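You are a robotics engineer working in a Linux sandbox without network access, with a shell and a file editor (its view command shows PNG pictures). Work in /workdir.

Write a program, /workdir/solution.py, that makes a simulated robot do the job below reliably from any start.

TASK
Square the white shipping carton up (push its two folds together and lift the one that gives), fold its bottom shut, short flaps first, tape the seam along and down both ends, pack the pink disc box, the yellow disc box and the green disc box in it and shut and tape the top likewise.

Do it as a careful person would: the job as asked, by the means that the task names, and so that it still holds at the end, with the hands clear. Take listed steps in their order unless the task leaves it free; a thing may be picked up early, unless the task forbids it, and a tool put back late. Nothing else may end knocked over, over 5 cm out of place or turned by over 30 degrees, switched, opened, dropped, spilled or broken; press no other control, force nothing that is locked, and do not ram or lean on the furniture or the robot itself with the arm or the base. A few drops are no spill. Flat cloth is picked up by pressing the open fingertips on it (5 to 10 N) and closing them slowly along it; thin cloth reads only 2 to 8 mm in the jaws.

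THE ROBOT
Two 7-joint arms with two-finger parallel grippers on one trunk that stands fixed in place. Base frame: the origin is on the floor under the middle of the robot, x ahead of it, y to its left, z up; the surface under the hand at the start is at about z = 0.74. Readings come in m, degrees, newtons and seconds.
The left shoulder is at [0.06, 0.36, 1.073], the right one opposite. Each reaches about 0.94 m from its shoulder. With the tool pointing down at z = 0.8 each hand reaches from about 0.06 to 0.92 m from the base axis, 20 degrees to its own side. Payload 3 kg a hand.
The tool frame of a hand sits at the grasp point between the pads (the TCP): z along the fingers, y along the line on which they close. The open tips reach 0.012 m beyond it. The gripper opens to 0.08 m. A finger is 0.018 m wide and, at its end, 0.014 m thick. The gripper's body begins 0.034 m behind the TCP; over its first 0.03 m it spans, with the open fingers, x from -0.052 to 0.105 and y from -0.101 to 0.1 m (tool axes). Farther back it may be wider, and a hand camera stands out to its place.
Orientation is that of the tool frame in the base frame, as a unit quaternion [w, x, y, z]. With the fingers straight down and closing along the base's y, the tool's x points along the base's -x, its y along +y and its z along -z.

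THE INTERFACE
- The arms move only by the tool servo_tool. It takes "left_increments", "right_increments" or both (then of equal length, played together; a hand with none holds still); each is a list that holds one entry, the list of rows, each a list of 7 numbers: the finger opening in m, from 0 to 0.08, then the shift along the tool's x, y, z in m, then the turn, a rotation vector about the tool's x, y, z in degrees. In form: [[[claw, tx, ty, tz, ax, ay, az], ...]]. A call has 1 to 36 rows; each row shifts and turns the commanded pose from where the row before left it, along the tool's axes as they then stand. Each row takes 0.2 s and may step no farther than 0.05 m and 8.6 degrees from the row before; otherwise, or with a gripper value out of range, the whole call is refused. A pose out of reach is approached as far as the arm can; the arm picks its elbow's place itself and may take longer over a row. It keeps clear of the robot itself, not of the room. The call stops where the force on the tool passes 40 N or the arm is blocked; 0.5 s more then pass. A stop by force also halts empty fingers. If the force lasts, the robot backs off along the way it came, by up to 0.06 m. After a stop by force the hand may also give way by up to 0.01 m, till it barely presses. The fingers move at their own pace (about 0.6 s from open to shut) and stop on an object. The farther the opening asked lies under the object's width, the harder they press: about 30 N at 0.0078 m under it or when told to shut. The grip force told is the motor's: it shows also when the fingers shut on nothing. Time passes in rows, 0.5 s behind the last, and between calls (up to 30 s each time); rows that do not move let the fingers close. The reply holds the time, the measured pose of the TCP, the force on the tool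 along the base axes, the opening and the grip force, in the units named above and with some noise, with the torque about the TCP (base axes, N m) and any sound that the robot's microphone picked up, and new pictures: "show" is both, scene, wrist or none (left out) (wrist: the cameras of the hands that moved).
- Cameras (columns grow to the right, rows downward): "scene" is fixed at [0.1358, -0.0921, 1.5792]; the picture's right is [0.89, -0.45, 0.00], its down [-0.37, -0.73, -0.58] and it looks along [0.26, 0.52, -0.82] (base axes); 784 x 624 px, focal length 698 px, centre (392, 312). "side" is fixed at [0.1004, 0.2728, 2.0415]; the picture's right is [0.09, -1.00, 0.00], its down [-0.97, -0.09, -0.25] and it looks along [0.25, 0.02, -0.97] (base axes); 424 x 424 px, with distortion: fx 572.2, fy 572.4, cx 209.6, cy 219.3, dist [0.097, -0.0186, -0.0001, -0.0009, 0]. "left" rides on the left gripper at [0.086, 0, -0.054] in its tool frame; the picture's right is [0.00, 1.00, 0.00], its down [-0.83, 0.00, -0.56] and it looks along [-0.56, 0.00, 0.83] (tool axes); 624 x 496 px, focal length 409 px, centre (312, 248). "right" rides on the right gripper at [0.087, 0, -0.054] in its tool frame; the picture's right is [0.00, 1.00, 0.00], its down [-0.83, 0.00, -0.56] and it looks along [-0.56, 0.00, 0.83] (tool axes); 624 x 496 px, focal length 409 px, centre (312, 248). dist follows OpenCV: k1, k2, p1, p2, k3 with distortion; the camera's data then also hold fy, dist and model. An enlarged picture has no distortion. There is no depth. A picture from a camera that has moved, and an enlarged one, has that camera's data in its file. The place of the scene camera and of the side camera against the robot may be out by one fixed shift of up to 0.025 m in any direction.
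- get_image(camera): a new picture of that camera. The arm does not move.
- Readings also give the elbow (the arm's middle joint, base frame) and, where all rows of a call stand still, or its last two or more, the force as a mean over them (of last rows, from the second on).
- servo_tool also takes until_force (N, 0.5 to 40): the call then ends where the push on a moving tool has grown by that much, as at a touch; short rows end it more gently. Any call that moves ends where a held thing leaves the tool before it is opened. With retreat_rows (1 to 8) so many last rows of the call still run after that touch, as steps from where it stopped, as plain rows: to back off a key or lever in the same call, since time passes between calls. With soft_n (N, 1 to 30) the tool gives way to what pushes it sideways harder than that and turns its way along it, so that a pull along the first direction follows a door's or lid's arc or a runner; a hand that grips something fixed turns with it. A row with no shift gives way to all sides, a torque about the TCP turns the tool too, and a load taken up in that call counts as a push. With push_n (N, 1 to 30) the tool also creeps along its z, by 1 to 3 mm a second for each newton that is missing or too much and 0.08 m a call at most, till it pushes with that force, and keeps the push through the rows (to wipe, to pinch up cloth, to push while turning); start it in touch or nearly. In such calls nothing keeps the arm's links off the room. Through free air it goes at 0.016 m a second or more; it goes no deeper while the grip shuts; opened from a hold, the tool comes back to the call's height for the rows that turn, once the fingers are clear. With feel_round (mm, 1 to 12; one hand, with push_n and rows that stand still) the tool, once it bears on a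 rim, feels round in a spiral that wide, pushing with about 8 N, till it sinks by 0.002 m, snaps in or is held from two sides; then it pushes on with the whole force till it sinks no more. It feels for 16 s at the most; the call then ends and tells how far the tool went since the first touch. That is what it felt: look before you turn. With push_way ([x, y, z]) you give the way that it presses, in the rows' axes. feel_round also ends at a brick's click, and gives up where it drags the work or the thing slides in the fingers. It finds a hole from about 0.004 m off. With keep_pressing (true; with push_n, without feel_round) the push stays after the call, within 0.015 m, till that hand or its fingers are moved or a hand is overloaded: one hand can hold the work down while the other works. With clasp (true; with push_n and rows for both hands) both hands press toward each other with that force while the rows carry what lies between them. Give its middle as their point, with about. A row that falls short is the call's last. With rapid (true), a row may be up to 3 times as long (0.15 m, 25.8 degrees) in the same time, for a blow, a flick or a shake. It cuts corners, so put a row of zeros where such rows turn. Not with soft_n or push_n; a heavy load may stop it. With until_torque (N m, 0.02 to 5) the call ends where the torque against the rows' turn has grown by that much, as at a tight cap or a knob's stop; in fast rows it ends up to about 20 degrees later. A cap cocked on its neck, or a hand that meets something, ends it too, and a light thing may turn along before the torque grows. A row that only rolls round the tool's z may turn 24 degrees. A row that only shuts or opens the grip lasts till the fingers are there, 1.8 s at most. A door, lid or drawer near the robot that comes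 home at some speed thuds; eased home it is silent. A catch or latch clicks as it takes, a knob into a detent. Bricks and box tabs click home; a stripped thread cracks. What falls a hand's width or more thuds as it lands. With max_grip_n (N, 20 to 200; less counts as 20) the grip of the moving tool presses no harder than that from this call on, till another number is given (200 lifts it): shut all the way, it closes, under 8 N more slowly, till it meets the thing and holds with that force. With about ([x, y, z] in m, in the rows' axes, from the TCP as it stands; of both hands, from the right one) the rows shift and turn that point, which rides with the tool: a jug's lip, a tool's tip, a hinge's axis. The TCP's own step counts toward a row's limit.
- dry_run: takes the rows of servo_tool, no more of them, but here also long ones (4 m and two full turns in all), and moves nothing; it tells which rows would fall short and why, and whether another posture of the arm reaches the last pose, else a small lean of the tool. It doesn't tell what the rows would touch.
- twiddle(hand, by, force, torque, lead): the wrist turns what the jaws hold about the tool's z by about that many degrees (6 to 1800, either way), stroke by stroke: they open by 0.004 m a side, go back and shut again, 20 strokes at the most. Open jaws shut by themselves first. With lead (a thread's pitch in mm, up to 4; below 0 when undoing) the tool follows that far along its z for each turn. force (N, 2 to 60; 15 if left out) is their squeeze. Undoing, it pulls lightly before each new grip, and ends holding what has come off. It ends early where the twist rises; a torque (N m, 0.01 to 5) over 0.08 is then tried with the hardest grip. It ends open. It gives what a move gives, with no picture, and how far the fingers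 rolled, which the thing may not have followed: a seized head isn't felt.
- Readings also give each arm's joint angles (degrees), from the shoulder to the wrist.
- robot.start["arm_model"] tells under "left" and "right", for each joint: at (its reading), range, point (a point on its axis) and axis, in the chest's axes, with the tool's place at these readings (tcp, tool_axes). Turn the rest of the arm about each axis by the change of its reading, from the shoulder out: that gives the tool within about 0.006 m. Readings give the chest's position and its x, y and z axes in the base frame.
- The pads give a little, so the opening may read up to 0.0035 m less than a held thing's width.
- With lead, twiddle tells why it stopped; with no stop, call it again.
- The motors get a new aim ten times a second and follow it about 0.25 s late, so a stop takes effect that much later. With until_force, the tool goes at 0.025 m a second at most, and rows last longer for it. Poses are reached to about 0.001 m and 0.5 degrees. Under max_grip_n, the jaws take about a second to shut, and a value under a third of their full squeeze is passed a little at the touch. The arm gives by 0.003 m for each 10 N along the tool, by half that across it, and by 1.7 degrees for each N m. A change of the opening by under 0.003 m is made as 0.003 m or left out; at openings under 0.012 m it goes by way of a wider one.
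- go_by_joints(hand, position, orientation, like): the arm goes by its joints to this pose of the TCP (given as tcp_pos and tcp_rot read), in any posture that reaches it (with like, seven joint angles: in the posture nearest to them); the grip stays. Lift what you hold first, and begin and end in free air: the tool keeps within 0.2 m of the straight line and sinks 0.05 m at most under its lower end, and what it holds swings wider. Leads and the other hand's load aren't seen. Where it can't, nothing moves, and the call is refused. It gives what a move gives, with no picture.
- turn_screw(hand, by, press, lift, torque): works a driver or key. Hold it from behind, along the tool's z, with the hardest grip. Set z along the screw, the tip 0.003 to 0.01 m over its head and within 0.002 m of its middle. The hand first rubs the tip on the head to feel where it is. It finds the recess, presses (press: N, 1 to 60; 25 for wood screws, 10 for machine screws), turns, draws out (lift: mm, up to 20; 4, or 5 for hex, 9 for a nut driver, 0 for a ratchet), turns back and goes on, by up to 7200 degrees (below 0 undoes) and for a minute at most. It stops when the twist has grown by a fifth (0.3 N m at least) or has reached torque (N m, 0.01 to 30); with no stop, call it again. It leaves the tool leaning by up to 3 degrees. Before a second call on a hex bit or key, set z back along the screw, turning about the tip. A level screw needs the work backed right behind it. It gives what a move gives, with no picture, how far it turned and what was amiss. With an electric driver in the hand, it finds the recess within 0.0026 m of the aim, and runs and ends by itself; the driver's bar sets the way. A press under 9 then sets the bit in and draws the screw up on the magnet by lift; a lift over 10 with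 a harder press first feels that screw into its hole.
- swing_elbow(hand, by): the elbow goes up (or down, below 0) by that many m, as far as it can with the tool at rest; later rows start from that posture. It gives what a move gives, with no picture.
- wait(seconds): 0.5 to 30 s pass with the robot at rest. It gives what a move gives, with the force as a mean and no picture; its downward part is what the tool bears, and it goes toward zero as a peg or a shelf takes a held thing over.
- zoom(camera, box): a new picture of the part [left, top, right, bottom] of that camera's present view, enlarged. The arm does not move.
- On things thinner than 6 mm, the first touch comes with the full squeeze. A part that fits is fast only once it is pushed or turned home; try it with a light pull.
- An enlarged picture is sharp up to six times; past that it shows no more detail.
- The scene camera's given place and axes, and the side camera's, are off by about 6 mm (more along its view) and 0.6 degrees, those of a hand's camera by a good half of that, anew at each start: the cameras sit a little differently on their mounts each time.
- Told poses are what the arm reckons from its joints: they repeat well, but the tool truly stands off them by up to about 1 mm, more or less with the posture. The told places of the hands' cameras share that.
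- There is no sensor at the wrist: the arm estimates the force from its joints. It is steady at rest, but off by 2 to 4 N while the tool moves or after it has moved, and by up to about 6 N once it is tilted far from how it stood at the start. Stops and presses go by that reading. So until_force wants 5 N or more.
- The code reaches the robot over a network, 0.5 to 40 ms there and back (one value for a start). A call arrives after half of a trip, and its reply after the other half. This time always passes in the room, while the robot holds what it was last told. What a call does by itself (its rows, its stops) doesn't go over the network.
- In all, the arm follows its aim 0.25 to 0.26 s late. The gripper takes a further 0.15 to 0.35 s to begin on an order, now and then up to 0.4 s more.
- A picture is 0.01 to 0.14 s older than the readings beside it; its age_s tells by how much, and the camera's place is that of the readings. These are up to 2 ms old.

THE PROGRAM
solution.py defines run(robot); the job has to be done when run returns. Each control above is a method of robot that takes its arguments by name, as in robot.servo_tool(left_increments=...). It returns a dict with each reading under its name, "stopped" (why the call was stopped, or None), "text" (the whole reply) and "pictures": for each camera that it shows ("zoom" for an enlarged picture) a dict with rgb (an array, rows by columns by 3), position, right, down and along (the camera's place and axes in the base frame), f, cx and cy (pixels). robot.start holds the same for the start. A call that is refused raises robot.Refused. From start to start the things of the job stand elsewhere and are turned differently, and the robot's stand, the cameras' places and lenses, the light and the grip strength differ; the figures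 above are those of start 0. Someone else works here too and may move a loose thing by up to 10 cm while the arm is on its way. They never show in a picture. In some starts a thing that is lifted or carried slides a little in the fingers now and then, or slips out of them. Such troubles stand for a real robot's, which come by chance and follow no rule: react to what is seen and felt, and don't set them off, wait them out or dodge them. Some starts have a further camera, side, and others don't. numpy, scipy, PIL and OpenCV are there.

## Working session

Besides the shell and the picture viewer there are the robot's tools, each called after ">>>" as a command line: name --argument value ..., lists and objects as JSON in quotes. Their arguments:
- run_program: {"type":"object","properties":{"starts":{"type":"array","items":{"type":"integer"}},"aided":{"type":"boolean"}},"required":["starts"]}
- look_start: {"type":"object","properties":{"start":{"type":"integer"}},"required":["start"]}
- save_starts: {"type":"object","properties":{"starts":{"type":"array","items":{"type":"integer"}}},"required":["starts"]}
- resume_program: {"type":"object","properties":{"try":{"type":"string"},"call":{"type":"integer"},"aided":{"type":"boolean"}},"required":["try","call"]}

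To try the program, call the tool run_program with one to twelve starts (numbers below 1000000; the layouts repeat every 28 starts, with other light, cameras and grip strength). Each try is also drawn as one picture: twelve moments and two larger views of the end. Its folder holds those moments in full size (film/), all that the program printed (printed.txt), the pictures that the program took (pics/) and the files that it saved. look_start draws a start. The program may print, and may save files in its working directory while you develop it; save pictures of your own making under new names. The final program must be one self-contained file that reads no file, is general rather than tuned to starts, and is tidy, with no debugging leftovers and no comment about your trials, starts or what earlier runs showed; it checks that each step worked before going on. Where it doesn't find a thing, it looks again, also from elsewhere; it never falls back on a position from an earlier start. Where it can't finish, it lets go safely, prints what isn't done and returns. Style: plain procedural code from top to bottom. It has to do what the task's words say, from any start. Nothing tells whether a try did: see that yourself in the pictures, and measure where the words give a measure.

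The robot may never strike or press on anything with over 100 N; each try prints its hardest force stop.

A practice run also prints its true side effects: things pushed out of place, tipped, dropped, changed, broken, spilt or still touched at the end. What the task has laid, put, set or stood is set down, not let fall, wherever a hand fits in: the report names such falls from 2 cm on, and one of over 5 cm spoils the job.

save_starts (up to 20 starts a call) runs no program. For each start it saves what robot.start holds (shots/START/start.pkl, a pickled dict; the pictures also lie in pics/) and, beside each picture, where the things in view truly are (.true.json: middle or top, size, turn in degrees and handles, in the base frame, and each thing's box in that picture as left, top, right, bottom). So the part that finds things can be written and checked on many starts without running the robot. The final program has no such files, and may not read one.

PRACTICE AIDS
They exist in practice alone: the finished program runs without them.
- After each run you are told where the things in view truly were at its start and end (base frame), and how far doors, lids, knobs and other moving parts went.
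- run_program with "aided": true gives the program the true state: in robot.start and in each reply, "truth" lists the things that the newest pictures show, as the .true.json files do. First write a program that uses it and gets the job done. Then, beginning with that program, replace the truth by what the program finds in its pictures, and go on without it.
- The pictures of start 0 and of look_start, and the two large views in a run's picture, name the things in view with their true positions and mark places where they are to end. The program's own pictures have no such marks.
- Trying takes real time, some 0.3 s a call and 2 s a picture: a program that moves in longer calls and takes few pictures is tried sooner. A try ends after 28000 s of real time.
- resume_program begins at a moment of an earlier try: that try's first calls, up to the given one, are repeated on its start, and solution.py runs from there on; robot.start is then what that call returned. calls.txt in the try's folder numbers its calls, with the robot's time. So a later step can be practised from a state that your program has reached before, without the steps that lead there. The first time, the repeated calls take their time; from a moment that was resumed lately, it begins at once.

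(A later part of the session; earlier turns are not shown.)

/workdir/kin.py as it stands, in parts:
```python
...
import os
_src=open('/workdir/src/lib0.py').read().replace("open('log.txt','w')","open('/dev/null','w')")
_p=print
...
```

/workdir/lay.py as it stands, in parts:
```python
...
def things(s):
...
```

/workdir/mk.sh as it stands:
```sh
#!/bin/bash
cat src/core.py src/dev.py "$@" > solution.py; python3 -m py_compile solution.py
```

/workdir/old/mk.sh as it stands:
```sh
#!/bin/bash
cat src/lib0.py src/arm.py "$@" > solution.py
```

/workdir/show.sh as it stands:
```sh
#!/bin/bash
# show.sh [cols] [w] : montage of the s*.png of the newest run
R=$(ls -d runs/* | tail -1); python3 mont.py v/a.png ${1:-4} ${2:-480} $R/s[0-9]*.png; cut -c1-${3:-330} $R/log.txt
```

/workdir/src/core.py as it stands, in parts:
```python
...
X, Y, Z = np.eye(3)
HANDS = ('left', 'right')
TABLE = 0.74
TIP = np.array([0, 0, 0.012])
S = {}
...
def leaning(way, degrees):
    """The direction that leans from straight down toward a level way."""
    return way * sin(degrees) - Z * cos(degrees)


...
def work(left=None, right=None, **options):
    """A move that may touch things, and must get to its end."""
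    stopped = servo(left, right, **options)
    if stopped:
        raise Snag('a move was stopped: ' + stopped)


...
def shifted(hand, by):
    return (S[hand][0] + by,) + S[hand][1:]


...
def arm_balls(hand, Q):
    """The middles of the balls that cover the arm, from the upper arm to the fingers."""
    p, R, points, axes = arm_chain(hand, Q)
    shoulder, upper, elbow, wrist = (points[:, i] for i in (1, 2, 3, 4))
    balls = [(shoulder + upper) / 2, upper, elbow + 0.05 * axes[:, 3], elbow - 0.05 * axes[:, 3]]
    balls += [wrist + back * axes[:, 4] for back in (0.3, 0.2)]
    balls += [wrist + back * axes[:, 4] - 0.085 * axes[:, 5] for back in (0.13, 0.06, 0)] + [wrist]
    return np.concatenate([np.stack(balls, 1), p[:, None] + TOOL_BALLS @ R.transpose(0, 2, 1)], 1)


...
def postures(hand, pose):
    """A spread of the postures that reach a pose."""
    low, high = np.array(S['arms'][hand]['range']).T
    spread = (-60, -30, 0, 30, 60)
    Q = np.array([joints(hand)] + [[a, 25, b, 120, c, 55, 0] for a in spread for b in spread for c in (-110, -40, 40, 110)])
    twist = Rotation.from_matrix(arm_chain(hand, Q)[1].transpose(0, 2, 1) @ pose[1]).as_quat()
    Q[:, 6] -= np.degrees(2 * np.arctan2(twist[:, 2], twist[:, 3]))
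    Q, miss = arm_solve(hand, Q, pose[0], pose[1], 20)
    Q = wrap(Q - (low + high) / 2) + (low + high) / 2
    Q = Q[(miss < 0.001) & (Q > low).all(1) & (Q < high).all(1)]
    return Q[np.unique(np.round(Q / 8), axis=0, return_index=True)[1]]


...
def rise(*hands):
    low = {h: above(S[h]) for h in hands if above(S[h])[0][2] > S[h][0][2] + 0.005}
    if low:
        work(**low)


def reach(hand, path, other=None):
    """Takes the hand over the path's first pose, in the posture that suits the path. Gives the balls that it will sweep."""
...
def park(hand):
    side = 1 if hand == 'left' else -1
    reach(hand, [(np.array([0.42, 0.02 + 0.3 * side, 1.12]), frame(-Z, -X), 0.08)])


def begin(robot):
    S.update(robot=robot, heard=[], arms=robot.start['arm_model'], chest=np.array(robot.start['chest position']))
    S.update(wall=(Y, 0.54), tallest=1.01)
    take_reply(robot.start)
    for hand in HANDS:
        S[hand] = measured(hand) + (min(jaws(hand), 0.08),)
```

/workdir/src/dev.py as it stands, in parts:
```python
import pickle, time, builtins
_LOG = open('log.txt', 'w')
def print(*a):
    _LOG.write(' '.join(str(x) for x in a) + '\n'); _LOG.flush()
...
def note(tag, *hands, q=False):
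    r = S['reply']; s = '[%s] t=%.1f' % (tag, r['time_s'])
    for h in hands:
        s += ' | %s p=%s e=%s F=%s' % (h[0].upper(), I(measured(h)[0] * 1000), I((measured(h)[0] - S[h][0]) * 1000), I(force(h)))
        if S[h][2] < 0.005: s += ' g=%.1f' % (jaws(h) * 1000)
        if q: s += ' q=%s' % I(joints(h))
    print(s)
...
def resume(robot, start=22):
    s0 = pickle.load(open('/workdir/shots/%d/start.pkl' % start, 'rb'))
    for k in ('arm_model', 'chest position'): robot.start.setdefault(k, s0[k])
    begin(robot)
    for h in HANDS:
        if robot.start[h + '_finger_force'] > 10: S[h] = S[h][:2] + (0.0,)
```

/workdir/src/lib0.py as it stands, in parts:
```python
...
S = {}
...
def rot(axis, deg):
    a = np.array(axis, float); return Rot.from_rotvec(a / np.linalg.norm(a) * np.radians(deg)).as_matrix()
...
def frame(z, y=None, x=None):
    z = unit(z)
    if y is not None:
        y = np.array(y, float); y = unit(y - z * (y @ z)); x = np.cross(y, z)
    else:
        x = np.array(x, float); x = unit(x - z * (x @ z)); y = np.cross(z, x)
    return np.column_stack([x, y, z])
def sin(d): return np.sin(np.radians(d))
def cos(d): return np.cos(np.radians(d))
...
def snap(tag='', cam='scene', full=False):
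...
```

```bash
cd /workdir; python3 - <<'E'
import pickle,json,numpy as np
s=pickle.load(open('shots/22/start.pkl','rb'))
for h in ('left','right'):
    m=s['arm_model'][h]
    print(h)
    for k in m: print(' ',k,np.round(np.array(m[k]),3).tolist())
print(s.keys())
print(s['text'][:1500])
E
cat shots/22/pics/000_scene.true.json | python3 -c "import json,sys; [print(t) for t in json.load(sys.stdin)['things']]"
```

```text
left
  at [4.15, -50.89, -11.08, 162.27, -9.16, 68.45, 0.77]
  range [[-164.0, 164.0], [-99.0, 99.0], [-164.0, 164.0], [6.0, 174.0], [-164.0, 164.0], [-33.0, 179.0], [-209.0, 119.0]]
  point [[0.06, 0.36, 0.0], [0.06, 0.36, 0.0], [-0.184, 0.378, 0.199], [-0.132, 0.39, 0.262], [0.255, 0.399, 0.196], [0.255, 0.399, 0.196], [0.342, 0.398, 0.089]]
  axis [[0.0, 0.0, -1.0], [0.072, 0.997, 0.0], [0.774, -0.056, -0.631], [-0.05, 0.988, -0.149], [-0.929, 0.009, 0.369], [0.009, 1.0, -0.001], [0.002, 0.001, 1.0]]
{'name': 'white shipping carton', 'centre': [0.57, 0.19, 0.741], 'size': [0.2, 0.1, 0.003], 'yaw': -90.0, 'tilt': 0, 'foot_top_z': [0.74, 0.743]}
{'name': 'disc box', 'centre': [0.439, 0.422, 0.778], 'size': [0.076, 0.032, 0.076], 'yaw': 115.0, 'tilt': 0, 'foot_top_z': [0.74, 0.816], 'box': [263, 224, 312, 294]}
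{'name': 'white shipping carton inside', 'top': [0.525, 0.19, 0.813], 'size': [0.188, 0.128], 'yaw': -90.0}
{'name': 'disc box', 'centre': [0.542, 0.429, 0.778], 'size': [0.076, 0.032, 0.076], 'yaw': 42.0, 'tilt': 0, 'foot_top_z': [0.74, 0.816], 'box': [329, 212, 376, 282]}
{'name': 'disc box', 'centre': [0.754, 0.37, 0.778], 'size': [0.076, 0.032, 0.076], 'yaw': 150.0, 'tilt': 0, 'foot_top_z': [0.74, 0.816], 'box': [468, 219, 524, 278]}
{'name': 'white shipping carton back bottom flap', 'centre': [0.485, 0.05, 0.75], 'handles': [[0.457, 0.018, 0.75]], 'moves': 'turns', 'axis': [0.0, -1.0, 0.0], 'pivot': [0.52, 0.05, 0.75], 'now': 0.0, 'shut_open': [90.0, 0.0], 'box': [330, 390, 428, 533]}
{'name': 'white shipping carton right bottom flap', 'centre': [0.488, 0.02, 0.744], 'handles': [[0.461, 0.042, 0.743]], 'moves': 'turns', 'axis': [0.0, 1.0, -0.03], 'pivot': [0.523, 0.02, 0.744], 'now': -0.0, 'shut_open': [90.0, 0.0], 'box': [367, 519, 428, 534]}
{'name': 'white shipping carton back wall', 'centre': [0.57, 0.05, 0.75], 'moves': 'turns', 'axis': [-1.0, 0.0, 0.0], 'pivot': [0.57, -0.05, 0.748], 'now': 178.0, 'shut_open': [90.0, 0.0], 'box': [383, 374, 517, 521]}
{'name': 'white shipping carton right wall', 'centre': [0.57, 0.02, 0.744], 'moves': 'turns', 'axis': [-1.0, 0.0, 0.0], 'pivot': [0.57, 0.09, 0.743], 'now': 2.0, 'shut_open': [90.0, 0.0], 'box': [431, 503, 513, 522]}
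{'name': 'white shipping carton back top flap', 'centre': [0.655, 0.05, 0.75], 'handles': [[0.683, 0.05, 0.75]], 'moves': 'turns', 'axis': [0.0, 1.0, 0.0], 'pivot': [0.62, 0.05, 0.75], 'now': 0.0, 'shut_open': [90.0, 0.0], 'box': [459, 367, 574, 499]}
{'name': 'white shipping carton right top flap', 'centre': [0.652, 0.02, 0.744], 'handles': [[0.679, 0.02, 0.744]], 'moves': 'turns', 'axis': [0.0, -1.0, 0.03], 'pivot': [0.616, 0.02, 0.744], 'now': -0.0, 'shut_open': [90.0, 0.0], 'box': [517, 487, 571, 500]}
{'name': 'red tape gun', 'centre': [0.589, -0.186, 0.769], 'size': [0.307, 0.125, 0.058], 'yaw': 10.0, 'tilt': 0, 'foot_top_z': [0.74, 0.798], 'handles': [[0.5, -0.219, 0.769]], 'box': [492, 527, 720, 624]}
{'name': 'white shipping carton front bottom flap', 'centre': [0.485, 0.19, 0.741], 'handles': [[0.457, 0.222, 0.741]], 'moves': 'turns', 'axis': [0.0, 1.0, 0.0], 'pivot': [0.52, 0.19, 0.741], 'now': 0.0, 'shut_open': [90.0, 0.0], 'box': [311, 333, 382, 438]}
{'name': 'white shipping carton left bottom flap', 'centre': [0.488, 0.22, 0.747], 'handles': [[0.461, 0.198, 0.748]], 'moves': 'turns', 'axis': [0.0, -1.0, 0.03], 'pivot': [0.523, 0.22, 0.747], 'now': 0.0, 'shut_open': [90.0, 0.0], 'box': [313, 323, 385, 398]}
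{'name': 'white shipping carton left wall', 'centre': [0.57, 0.22, 0.747], 'moves': 'turns', 'axis': [-1.0, 0.0, 0.0], 'pivot': [0.57, 0.15, 0.748], 'now': 2.0, 'shut_open': [90.0, 0.0], 'box': [361, 311, 456, 388]}
{'name': 'white shipping carton front top flap', 'centre': [0.655, 0.19, 0.741], 'handles': [[0.683, 0.19, 0.741]], 'moves': 'turns', 'axis': [0.0, -1.0, 0.0], 'pivot': [0.62, 0.19, 0.741], 'now': 0.0, 'shut_open': [90.0, 0.0], 'box': [458, 306, 506, 376]}Traceback (most recent call last):
    return bound(*args, **kwds)
numpy._core._exceptions._UFuncOutputCastingError: Cannot cast ufunc 'multiply' output from dtype('float64') to dtype('bool') with casting rule 'same_kind'

During handling of the above exception, another exception occurred:

Traceback (most recent call last):
  File "<stdin>", line 6, in <module>
numpy._core._exceptions._UFuncOutputCastingError: Cannot cast ufunc 'multiply' output from dtype('float64') to dtype('bool') with casting rule 'same_kind'
```

View /workdir/v/layouts.png

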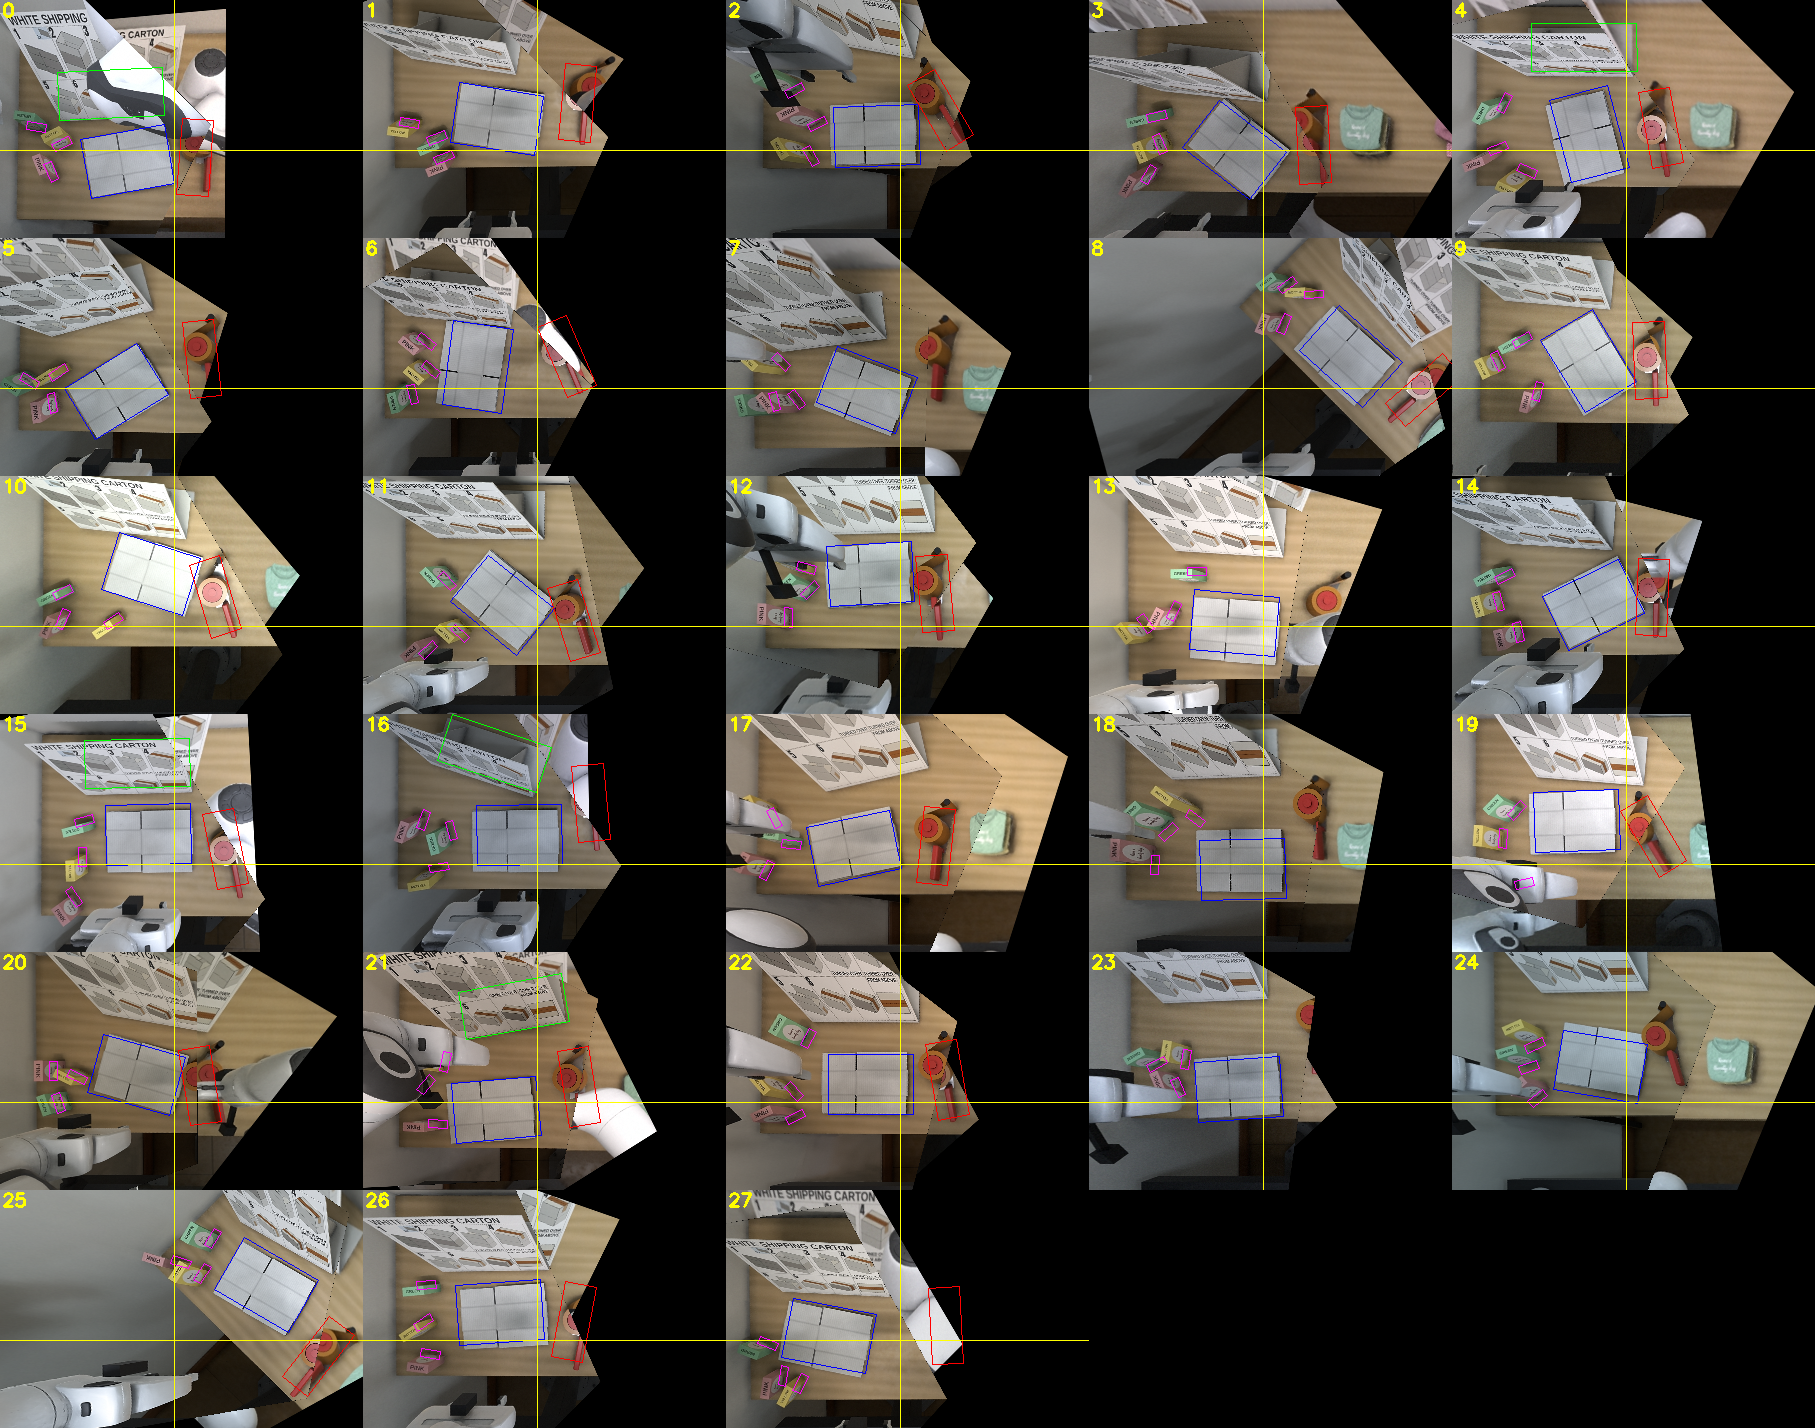

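```bash
cd /workdir; python3 - <<'E'
import pickle,json,numpy as np
s=pickle.load(open('shots/22/start.pkl','rb'))
for h in ('left','right'):
    m=s['arm_model'][h]
    print(h)
    for k in m: print(' ',k,m[k])
print(s.keys())
E
cat src/arm.py | head -60; ls runs | tail -3; ls runs/031*; cat mont.py ortho.py
```

```text
left
  at [4.15, -50.89, -11.08, 162.27, -9.16, 68.45, 0.77]
  range [[-164.0, 164.0], [-99.0, 99.0], [-164.0, 164.0], [6.0, 174.0], [-164.0, 164.0], [-33.0, 179.0], [-209.0, 119.0]]
  point [[0.06, 0.36, 0.0], [0.06, 0.36, 0.0], [-0.1845, 0.3777, 0.1994], [-0.1325, 0.3898, 0.2622], [0.2546, 0.3994, 0.1962], [0.2546, 0.3994, 0.1962], [0.3424, 0.3985, 0.089]]
  axis [[0.0, 0.0, -1.0], [0.0723, 0.9974, 0.0], [0.7739, -0.0561, -0.6309], [-0.0499, 0.9876, -0.1491], [-0.9294, 0.0087, 0.369], [0.0089, 1.0, -0.0011], [0.0018, 0.0011, 1.0]]
  slides [False, False, False, False, False, False, False]
  tcp [0.3422, 0.3984, -0.011]
  tool_axes [[-1.0, -0.0045, 0.0018], [-0.0045, 1.0, -0.0011], [-0.0018, -0.0011, -1.0]]
right
  at [35.08, 1.47, 5.38, 115.3, -0.16, 63.29, 40.53]
  range [[-164.0, 164.0], [-99.0, 99.0], [-164.0, 164.0], [6.0, 174.0], [-164.0, 164.0], [-33.0, 179.0], [-209.0, 119.0]]
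  point [[0.06, -0.36, 0.0], [0.06, -0.36, 0.0], [0.0666, -0.3553, 0.3159], [0.1294, -0.3018, 0.3138], [0.4183, -0.055, 0.2145], [0.4183, -0.055, 0.2145], [0.4852, 0.0021, 0.1075]]
  axis [[0.0, 0.0, 1.0], [-0.5747, 0.8184, 0.0], [0.0209, 0.0147, 0.9997], [-0.6489, 0.7608, 0.0024], [0.6786, 0.5802, -0.4503], [-0.6499, 0.76, 0.0], [-0.0007, -0.0006, -1.0]]
  slides [False, False, False, False, False, False, False]
  tcp [0.4851, 0.002, 0.0075]
  tool_axes [[-1.0, -0.0001, 0.0007], [-0.0001, 1.0, -0.0006], [-0.0007, -0.0006, -1.0]]
dict_keys(['stopped', 'text', 'time_s', 'left_tcp_pos', 'left_tcp_rot', 'left_ft_force', 'left_torque', 'left_gripper_width', 'left_finger_force', 'left_joint angles', 'left_elbow', 'right_tcp_pos', 'right_tcp_rot', 'right_ft_force', 'right_torque', 'right_gripper_width', 'right_finger_force', 'right_joint angles', 'right_elbow', 'chest position', 'chest axes', 'pictures', 'arm_model'])
def arm_chain(h, Q):
    """Tool places, tool axes, joint points and joint axes for a batch of joint readings."""
    m = S['arms'][h]
    R, t, points, axes = np.tile(np.eye(3), (len(Q), 1, 1)), np.zeros((len(Q), 3)), [], []
    for i in range(7):
        a, p = unit(m['axis'][i]), np.array(m['point'][i])
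        points.append(R @ p + t)
        axes.append(R @ a)
        Ri = Rot.from_rotvec(np.radians(Q[:, i:i + 1] - m['at'][i]) * a).as_matrix()
        t, R = t + np.einsum('nij,nj->ni', R, p - Ri @ p), R @ Ri
    chest = S['chest']
    return R @ np.array(m['tcp']) + t + chest, R @ np.array(m['tool_axes']).T, np.stack(points, 1) + chest, np.stack(axes, 1)


def arm_solve(h, Q, p, R, rounds):
    """Moves each posture to the pose by the least joint motion, as the servo does."""
    for _ in range(rounds + 1):
        pp, RR, points, axes = arm_chain(h, Q)
        e = np.hstack([p - pp, 0.3 * Rot.from_matrix(R @ RR.transpose(0, 2, 1)).as_rotvec()])
        if _ == rounds:
            return Q, np.linalg.norm(e, axis=1), points
        J = np.concatenate([np.cross(axes, pp[:, None] - points), 0.3 * axes], 2)
        dq = (J @ np.linalg.solve(J.transpose(0, 2, 1) @ J + 1e-4 * np.eye(6), e[..., None]))[..., 0]
        Q = Q + np.degrees(dq / np.maximum(1, np.abs(dq).max(1, keepdims=True) / 0.4))


def posture_cost(h, Q, points):
    low, high = np.array(S['arms'][h]['range']).T
    margin = np.minimum(Q - low, high - Q)
    cost = (np.clip(1 - margin / 25, 0, None) ** 2).sum(1) + 20 * (margin.min(1) < 2)
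    elbow = points[:, 3]
    cost += np.clip((1.15 - elbow[:, 2]) / 0.15, 0, None) ** 2
    if h == 'left':
        cost += np.clip(((elbow - points[:, 1]) @ S['left_way'] + 0.0) / 0.03, 0, None) ** 2
    cost += np.clip((0.26 - np.abs(elbow[:, 1])) / 0.12, 0, None) ** 2
    return cost


def densify(path, step=0.04, turn=12):
    out = [path[0][:2]]
    for w in path[1:]:
        p0, R0 = out[-1]
        rv = Rot.from_matrix(R0.T @ w[1]).as_rotvec()
        n = int(np.ceil(max(np.linalg.norm(w[0] - p0) / step, np.degrees(np.linalg.norm(rv)) / turn, 1e-6)))
        out += [(p0 + (w[0] - p0) * i / n, R0 @ Rot.from_rotvec(rv * i / n).as_matrix()) for i in range(1, n + 1)]
    return out


def follow_cost(h, Q, path):
    worst = np.zeros(len(Q))
    for p, R in densify(path):
        before = Q
        Q, error, points = arm_solve(h, Q, p, R, 3)
        jump = np.clip(np.abs(Q - before).max(1) / 25 - 1, 0, None)
        worst = np.maximum(worst, posture_cost(h, Q, points) + error * 1000 * (error > 0.001) + jump)
    return worst, Q


def best_posture(h, path, now=None):
    """The posture at the path's first pose from which the arm follows the whole path best."""
029_start22
030_start22
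031_start22
calls.txt
film
film.png
log.txt
pics
printed.txt
s01_press.pkl
s01_press.png
s02_wall.pkl
s02_wall.png
s03_corner.pkl
s03_corner.png
s04_top.pkl
s04_top.png
s05_let.pkl
s05_let.png
s06_hold.pkl
s06_hold.png
s07_top.pkl
s07_top.png
s08_wall.pkl
s08_wall.png
s09_tip.pkl
s09_tip.png
s10_away.pkl
s10_away.png
solution.py
import sys, cv2, numpy as np
def mont(paths, out, cols=4, w=480, labels=None):
    ims=[]
    for i,p in enumerate(paths):
        im=cv2.imread(p) if isinstance(p,str) else p
        if im is None: im=np.zeros((100,100,3),np.uint8)
        h=int(im.shape[0]*w/im.shape[1])
        im=cv2.resize(im,(w,h),interpolation=cv2.INTER_AREA)
        lab=labels[i] if labels else (p.split('/')[-1] if isinstance(p,str) else str(i))
        cv2.putText(im,lab,(4,16),cv2.FONT_HERSHEY_SIMPLEX,0.5,(0,255,255),1,cv2.LINE_AA)
        ims.append(im)
    H=max(i.shape[0] for i in ims)
    ims=[np.pad(i,((0,H-i.shape[0]),(0,0),(0,0))) for i in ims]
    while len(ims)%cols: ims.append(np.zeros_like(ims[0]))
    cv2.imwrite(out,np.vstack([np.hstack(ims[r:r+cols]) for r in range(0,len(ims),cols)]))
if __name__=='__main__':
    mont(sys.argv[4:],sys.argv[1],int(sys.argv[2]),int(sys.argv[3]))
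import pickle, numpy as np, cv2
def ortho(pic, origin, ax, ay, xr, yr, res=0.0005, grid=0.02):
    """resample pic on the plane origin + a*ax + b*ay; a to the right, b up"""
    a=np.arange(xr[0],xr[1],res); b=np.arange(yr[1],yr[0],-res)
    P=np.array(origin)+a[None,:,None]*np.array(ax)+b[:,None,None]*np.array(ay)-pic['position']
    d=P@pic['along']; u=pic['cx']+pic['f']*(P@pic['right'])/d; v=pic['cy']+pic['f']*(P@pic['down'])/d
    im=cv2.remap(np.ascontiguousarray(pic['rgb'][:,:,::-1]),(u-.5).astype(np.float32),(v-.5).astype(np.float32),cv2.INTER_LINEAR)
    if grid:
        ov=im.copy()
        for g in np.arange(np.ceil(xr[0]/grid)*grid,xr[1],grid):
            x=int(round((g-xr[0])/res)); cv2.line(ov,(x,0),(x,im.shape[0]),(0,255,0),1)
        for g in np.arange(np.ceil(yr[0]/grid)*grid,yr[1],grid):
            y=int(round((yr[1]-g)/res)); cv2.line(ov,(0,y),(im.shape[1],y),(0,255,0),1)
        im=cv2.addWeighted(im,0.75,ov,0.25,0)
        for g in np.arange(np.ceil(xr[0]/grid)*grid,xr[1],grid):
            cv2.putText(im,'%d'%round(g*1000),(int(round((g-xr[0])/res))+1,10),0,0.35,(0,255,255),1)
        for g in np.arange(np.ceil(yr[0]/grid)*grid,yr[1],grid):
            cv2.putText(im,'%d'%round(g*1000),(0,int(round((yr[1]-g)/res))-1),0,0.35,(0,255,255),1)
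    return im
def L(p): return pickle.load(open(p,'rb'))
```

```bash
cd /workdir; ls pics | head; ls v; ls runs/022*/ runs/022*/pics | head -40
```

```text
a.png
b.png
layouts.png
runs/022_start22/:
film
film.png
log.txt
pics
printed.txt
solution.py

runs/022_start22/pics:
000_left.json
000_left.png
000_right.json
000_right.png
000_scene.json
000_scene.png
000_side.json
000_side.png
```

```bash
cd /workdir; python3 - <<'E'
import re
s=open('src/core.py').read()
s=s.replace("""    balls += [wrist + back * axes[:, 4] for back in (0.3, 0.2)]
    balls += [wrist + back * axes[:, 4] - 0.085 * axes[:, 5] for back in (0.13, 0.06, 0)] + [wrist]
""","""    forearm = SIDE[hand] * axes[:, 4]
    balls += [wrist + back * forearm for back in (0.3, 0.2)]
    balls += [wrist + back * forearm - 0.085 * axes[:, 5] for back in (0.13, 0.06, 0)] + [wrist]
""")
s=s.replace("Q[:, 6] -= np.degrees","Q[:, 6] -= SIDE[hand] * np.degrees")
s=s.replace("HANDS = ('left', 'right')\n","HANDS = ('left', 'right')\nSIDE = {'left': 1, 'right': -1}\n")
s=s.replace("""    side = 1 if hand == 'left' else -1
    reach(hand, [(np.array([0.42, 0.02 + 0.3 * side, 1.12])""","""    reach(hand, [(np.array([0.42, 0.02 + 0.3 * SIDE[hand], 1.12])""")
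open('src/core.py','w').write(s)
E
cat > off.py <<'E'
import pickle,time,sys
_p=print
def load(*files,start=22):
    src=''.join(open('/workdir/src/'+f).read() for f in ('core.py','dev.py')+files).replace("open('log.txt', 'w')","open('/dev/null','w')")
    g={}; exec(compile(src,'sol','exec'),g); g['print']=_p
    class Fake: pass
    Fake.start=pickle.load(open('/workdir/shots/%d/start.pkl'%start,'rb')); g['begin'](Fake)
    return g
E
python3 - <<'E'
from lay import *
for s in range(28):
    T,b=things(s); c=T['white shipping carton']; 
    f=lambda t:'(%d,%d)%d'%(t['centre'][0]*1000,t['centre'][1]*1000,t['yaw'])
    print(s,'C',f(c),'gun',f(T['red tape gun']) if 'red tape gun' in T else '-','leaf',(f(T['leaflet']),T['leaflet']['size']) if 'leaflet' in T else '-',' '.join(f(x) for x in b))
E
```

```text
0 C (442,258)-80 gun (470,-81)-4 leaf ('(724,256)-87', [0.42, 0.193, 0.265]) (413,495)-157 (524,452)118 (592,554)82
1 C (634,234)-99 gun (688,-159)-5 leaf - (470,375)111 (609,514)-98 (548,405)112
2 C (553,167)-88 gun (659,-159)31 leaf - (604,334)118 (476,361)31 (737,425)119
3 C (543,175)-128 gun (520,-198)3 leaf - (402,461)150 (524,417)-158 (633,428)103
4 C (632,170)-165 gun (589,-136)10 leaf ('(909,170)-90', [0.42, 0.193, 0.265]) (506,516)111 (417,399)-114 (689,491)152
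5 C (450,295)-58 gun (615,-109)6 leaf - (440,490)-171 (562,467)-57 (529,583)-122
6 C (515,251)-8 gun (626,-115)23 leaf - (685,446)-130 (575,428)-130 (475,501)-166
7 C (517,202)-111 gun - leaf - (455,417)-142 (604,479)47 (446,505)14
8 C (673,-295)-132 gun (492,-641)-49 leaf - (757,-81)158 (874,-200)93 (912,-94)-53
9 C (668,189)-148 gun (611,-92)2 leaf - (486,357)166 (608,516)-154 (692,419)119
10 C (729,163)-108 gun (616,-162)17 leaf - (528,449)-24 (520,247)-56 (635,448)-62
11 C (627,196)-129 gun (523,-144)17 leaf - (403,439)133 (470,312)47 (679,365)43
12 C (705,190)-87 gun (630,-136)5 leaf - (534,450)178 (732,378)-105 (643,363)-45
13 C (517,187)-95 gun - leaf - (561,360)152 (510,474)35 (720,268)-90
14 C (554,197)-64 gun (615,-102)-2 leaf - (476,435)-168 (597,514)-165 (699,489)118
15 C (616,177)-89 gun (561,-201)11 leaf ('(901,151)-89', [0.42, 0.193, 0.265]) (368,404)-144 (529,370)-178 (673,362)105
16 C (614,145)-89 gun (745,-212)5 leaf ('(941,174)-108', [0.42, 0.193, 0.265]) (677,457)-19 (486,396)99 (634,346)15
17 C (548,256)-78 gun (573,-141)-6 leaf - (474,536)153 (683,506)26 (577,438)83
18 C (476,154)-89 gun - leaf - (496,437)177 (681,275)54 (627,382)134
19 C (670,271)-88 gun (611,-105)31 leaf - (423,410)-77 (602,495)-4 (714,440)-45
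20 C (627,221)-105 gun (565,-99)9 leaf - (623,484)180 (600,391)64 (497,466)-161
21 C (463,237)-85 gun (560,-163)9 leaf ('(881,96)-80', [0.42, 0.193, 0.265]) (412,399)88 (660,369)168 (569,447)-41
22 C (570,190)-90 gun (589,-186)10 leaf - (439,422)115 (542,429)42 (754,370)150
23 C (546,170)-86 gun - leaf - (558,343)23 (670,312)-9 (651,428)120
24 C (652,175)-100 gun - leaf - (513,357)130 (726,368)114 (638,392)-73
25 C (755,-305)-120 gun (435,-573)-38 leaf - (811,-24)73 (766,-110)147 (906,-153)-31
26 C (605,222)-86 gun (572,-144)-10 leaf - (444,431)-98 (570,458)123 (720,446)-85
27 C (529,355)-101 gun (557,-180)3 leaf - (356,470)-9 (326,401)-27 (486,531)-111
```

View /workdir/runs/031_start22/film.png

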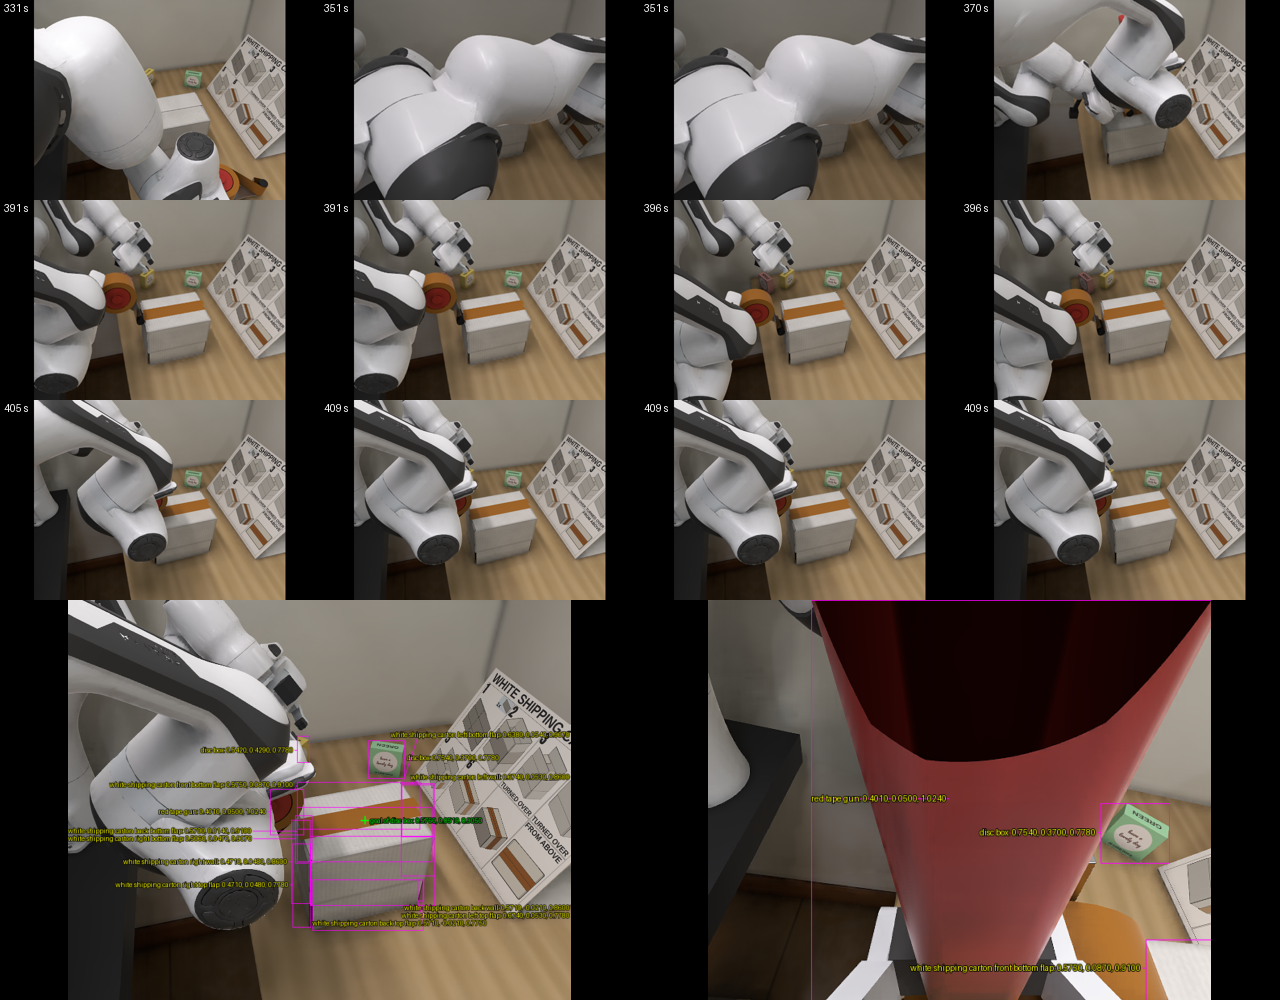

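```bash
cd /workdir; rm src/e[1-9].py src/arm.py src/lib0.py; cat > src/x1.py <<'E'
ROLLER = np.array([0.141, -0.0505, 0.0])
def gun_grip():
    return np.array([-0.035, -0.0185, 0.002]), frame([sin(12), 0, -cos(12)], -np.array([cos(12), 0, sin(12)]))
def gun_pose(roller, travel, lean):
    G = rot(np.cross(Z, travel), lean) @ np.column_stack([-Z, -travel, np.cross(Z, travel)])
    p, R = gun_grip()
    return roller + G @ (p - ROLLER), G @ R, 0.0
def run(robot):
    begin(robot); S['plans']=2
    def attempt(tag, path, pic=False):
        try:
            reach('right', path)
            for p in path:
                work(right=p); note(tag, 'right', q=True)
            if pic: snap(tag,'scene')
        except Snag as e: print(tag, 'SNAG', e)
        try: work(right=shifted('right',0.05*X+0.1*Z)); rise('right')
        except Snag as e: print(tag, 'SNAG', e)
    for pitch in (45,35,25):
        R=frame(leaning(X,90-pitch),Z)
        attempt('pinch%d'%pitch,[(np.array([x,0.1,0.91]),R,0.04) for x in (0.46,0.42,0.38,0.34)],True)
    for c in (0.50,0.46):
        attempt('gun%.2f'%c,[gun_pose(np.array([c+a,0.12,0.846+h+0.02]),-X,psi) for a,h,psi in ((0,0.02,10),(-0.1,0.01,60),(-0.115,-0.05,60),(-0.115,-0.05,25))],True)
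E
./mk.sh src/x1.py
```

```text
(no output)
```

>>> run_program --starts '[0]' --aided true

```text
start 0: the program ran to its end; ended at 43 s after 35 calls; force stops 0; side effects: none; picture: runs/032_start0/film.png
truly, at the start (base frame, m): white shipping carton middle [0.442, 0.258, 0.741], turned -80.0 degrees; disc box middle [0.413, 0.495, 0.778], turned -157.0 degrees; white shipping carton inside top [0.398, 0.251, 0.813], turned -80.0 degrees; disc box middle [0.524, 0.452, 0.778], turned 118.0 degrees; disc box middle [0.592, 0.554, 0.778], turned 82.0 degrees; white shipping carton back wall middle [0.466, 0.12, 0.75], turned to 178.0 degrees (shut 90.0, open 0.0); white shipping carton back top flap middle [0.55, 0.135, 0.75], turned to 0.0 degrees (shut 90.0, open 0.0); red tape gun middle [0.47, -0.081, 0.769], turned -4.0 degrees; white shipping carton back bottom flap middle [0.382, 0.106, 0.75], turned to 0.0 degrees (shut 90.0, open 0.0); leaflet middle [0.724, 0.256, 0.873], turned -87.0 degrees; white shipping carton front top flap middle [0.526, 0.273, 0.741], turned to 0.0 degrees (shut 90.0, open 0.0); white shipping carton left wall middle [0.437, 0.288, 0.747], turned to 2.0 degrees (shut 90.0, open 0.0); white shipping carton left top flap middle [0.517, 0.302, 0.747], turned to 0.0 degrees (shut 90.0, open 0.0); white shipping carton front bottom flap middle [0.358, 0.244, 0.741], turned to 0.0 degrees (shut 90.0, open 0.0); white shipping carton left bottom flap middle [0.356, 0.274, 0.747], turned to 0.0 degrees (shut 90.0, open 0.0)
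truly, at the end (base frame, m): white shipping carton middle [0.442, 0.258, 0.741], turned -80.0 degrees; disc box middle [0.413, 0.495, 0.778], turned -157.0 degrees; white shipping carton inside top [0.398, 0.251, 0.813], turned -80.0 degrees; disc box middle [0.524, 0.452, 0.778], turned 118.0 degrees; disc box middle [0.592, 0.554, 0.778], turned 82.0 degrees; white shipping carton left wall middle [0.437, 0.288, 0.747], turned to 2.0 degrees (shut 90.0, open 0.0); white shipping carton left top flap middle [0.517, 0.302, 0.747], turned to 0.0 degrees (shut 90.0, open 0.0); white shipping carton left bottom flap middle [0.356, 0.274, 0.747], turned to 0.0 degrees (shut 90.0, open 0.0); white shipping carton front top flap middle [0.526, 0.273, 0.741], turned to 0.0 degrees (shut 90.0, open 0.0); white shipping carton front bottom flap middle [0.358, 0.244, 0.741], turned to 0.0 degrees (shut 90.0, open 0.0); leaflet middle [0.724, 0.256, 0.873], turned -87.0 degrees
truly, parts that move: white shipping carton back wall turns from 90 (shut) to 0 (open) degrees: 178 at the start, 178 to 178 on the way, 178 at the end; white shipping carton back top flap turns from 90 (shut) to 0 (open) degrees: 0 at the start, 0 to 0 on the way, 0 at the end; white shipping carton back bottom flap turns from 90 (shut) to 0 (open) degrees: 0 at the start, 0 to 0 on the way, 0 at the end; white shipping carton front top flap turns from 90 (shut) to 0 (open) degrees: 0 at the start, 0 to 0 on the way, 0 at the end; white shipping carton left wall turns from 90 (shut) to 0 (open) degrees: 2 at the start, 2 to 2 on the way, 2 at the end; white shipping carton left top flap turns from 90 (shut) to 0 (open) degrees: 0 at the start, 0 to 0 on the way, 0 at the end; white shipping carton front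 bottom flap turns from 90 (shut) to 0 (open) degrees: 0 at the start, 0 to 0 on the way, 0 at the end; white shipping carton left bottom flap turns from 90 (shut) to 0 (open) degrees: 0 at the start, 0 to 0 on the way, 0 at the end
```

```bash
cd /workdir; ./show.sh 3 500
```

```text
   reach right rank -0.2 cost 0.0 41,1,14,122,-58,44,-86 -> 50,12,17,134,-78,45,-50 | now 40,1,15,122,-58,44,-86
[pinch45] t=8.2 | R p=459,100,909 e=-1,0,-1 F=2,1,0 q=42,20,13,123,-84,39,-57
[pinch45] t=9.0 | R p=419,100,910 e=-1,0,0 F=1,2,-1 q=44,17,15,128,-83,41,-54
[pinch45] t=9.9 | R p=379,100,910 e=-1,0,-1 F=1,3,0 q=46,14,17,131,-81,43,-52
[pinch45] t=10.6 | R p=340,100,910 e=0,0,0 F=1,2,-1 q=48,12,19,134,-78,45,-50
   <pinch45> lw=2 | C 442,258,741 yaw -80 tilt 0
   reach right rank -0.2 cost 0.0 40,1,17,124,-73,46,-73 -> 49,14,21,134,-88,55,-41 | now 40,1,17,124,-72,46,-73
[pinch35] t=15.5 | R p=460,100,910 e=0,0,0 F=1,2,-1 q=45,20,12,124,-95,46,-46
[pinch35] t=16.4 | R p=419,100,909 e=-1,0,-1 F=1,2,-2 q=48,18,14,128,-93,49,-44
[pinch35] t=17.1 | R p=381,100,910 e=1,-1,0 F=1,3,-3 q=50,16,16,132,-90,51,-42
[pinch35] t=18.0 | R p=339,100,910 e=-1,0,0 F=0,3,-1 q=52,14,18,134,-87,54,-41
   <pinch35> lw=2 | C 442,258,741 yaw -80 tilt 0
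   reach right rank -0.2 cost 0.0 44,1,15,126,-86,51,-62 -> 53,17,21,134,-94,65,-34 | now 44,1,15,126,-86,52,-62
[pinch25] t=22.8 | R p=460,100,910 e=0,0,0 F=0,1,-1 q=46,22,15,125,-104,57,-37
[pinch25] t=23.7 | R p=420,100,910 e=0,0,0 F=3,2,-2 q=48,20,17,129,-101,60,-36
[pinch25] t=24.5 | R p=379,100,909 e=-1,0,-1 F=0,3,-1 q=50,18,19,132,-98,63,-35
[pinch25] t=25.3 | R p=341,99,910 e=1,-1,0 F=1,1,-1 q=52,17,22,134,-94,66,-34
   <pinch25> lw=2 | C 442,258,741 yaw -80 tilt 0
   reach right rank 2.7 cost 0.8 20,6,19,122,106,50,40 -> 24,3,28,145,138,52,-4 | now 20,6,18,122,106,50,40
[gun0.50] t=34.9 | R p=501,118,1065 e=0,0,0 F=-2,3,-5 g=0.0 q=20,10,18,123,109,50,34
[gun0.50] t=37.0 | R p=263,118,992 e=0,0,0 F=-4,2,-5 g=0.0 q=32,-4,31,154,160,56,-49
[gun0.50] t=37.9 | R p=248,118,932 e=-1,-1,0 F=-4,3,-6 g=0.0 q=32,8,30,154,162,65,-59
[gun0.50] t=39.5 | R p=340,118,989 e=0,-1,0 F=-4,2,-5 g=0.0 q=25,2,27,145,138,52,-4
   <gun0.50> lw=2 | C 442,258,741 yaw -80 tilt 0
gun0.46 SNAG the right arm has no posture for the next move
```

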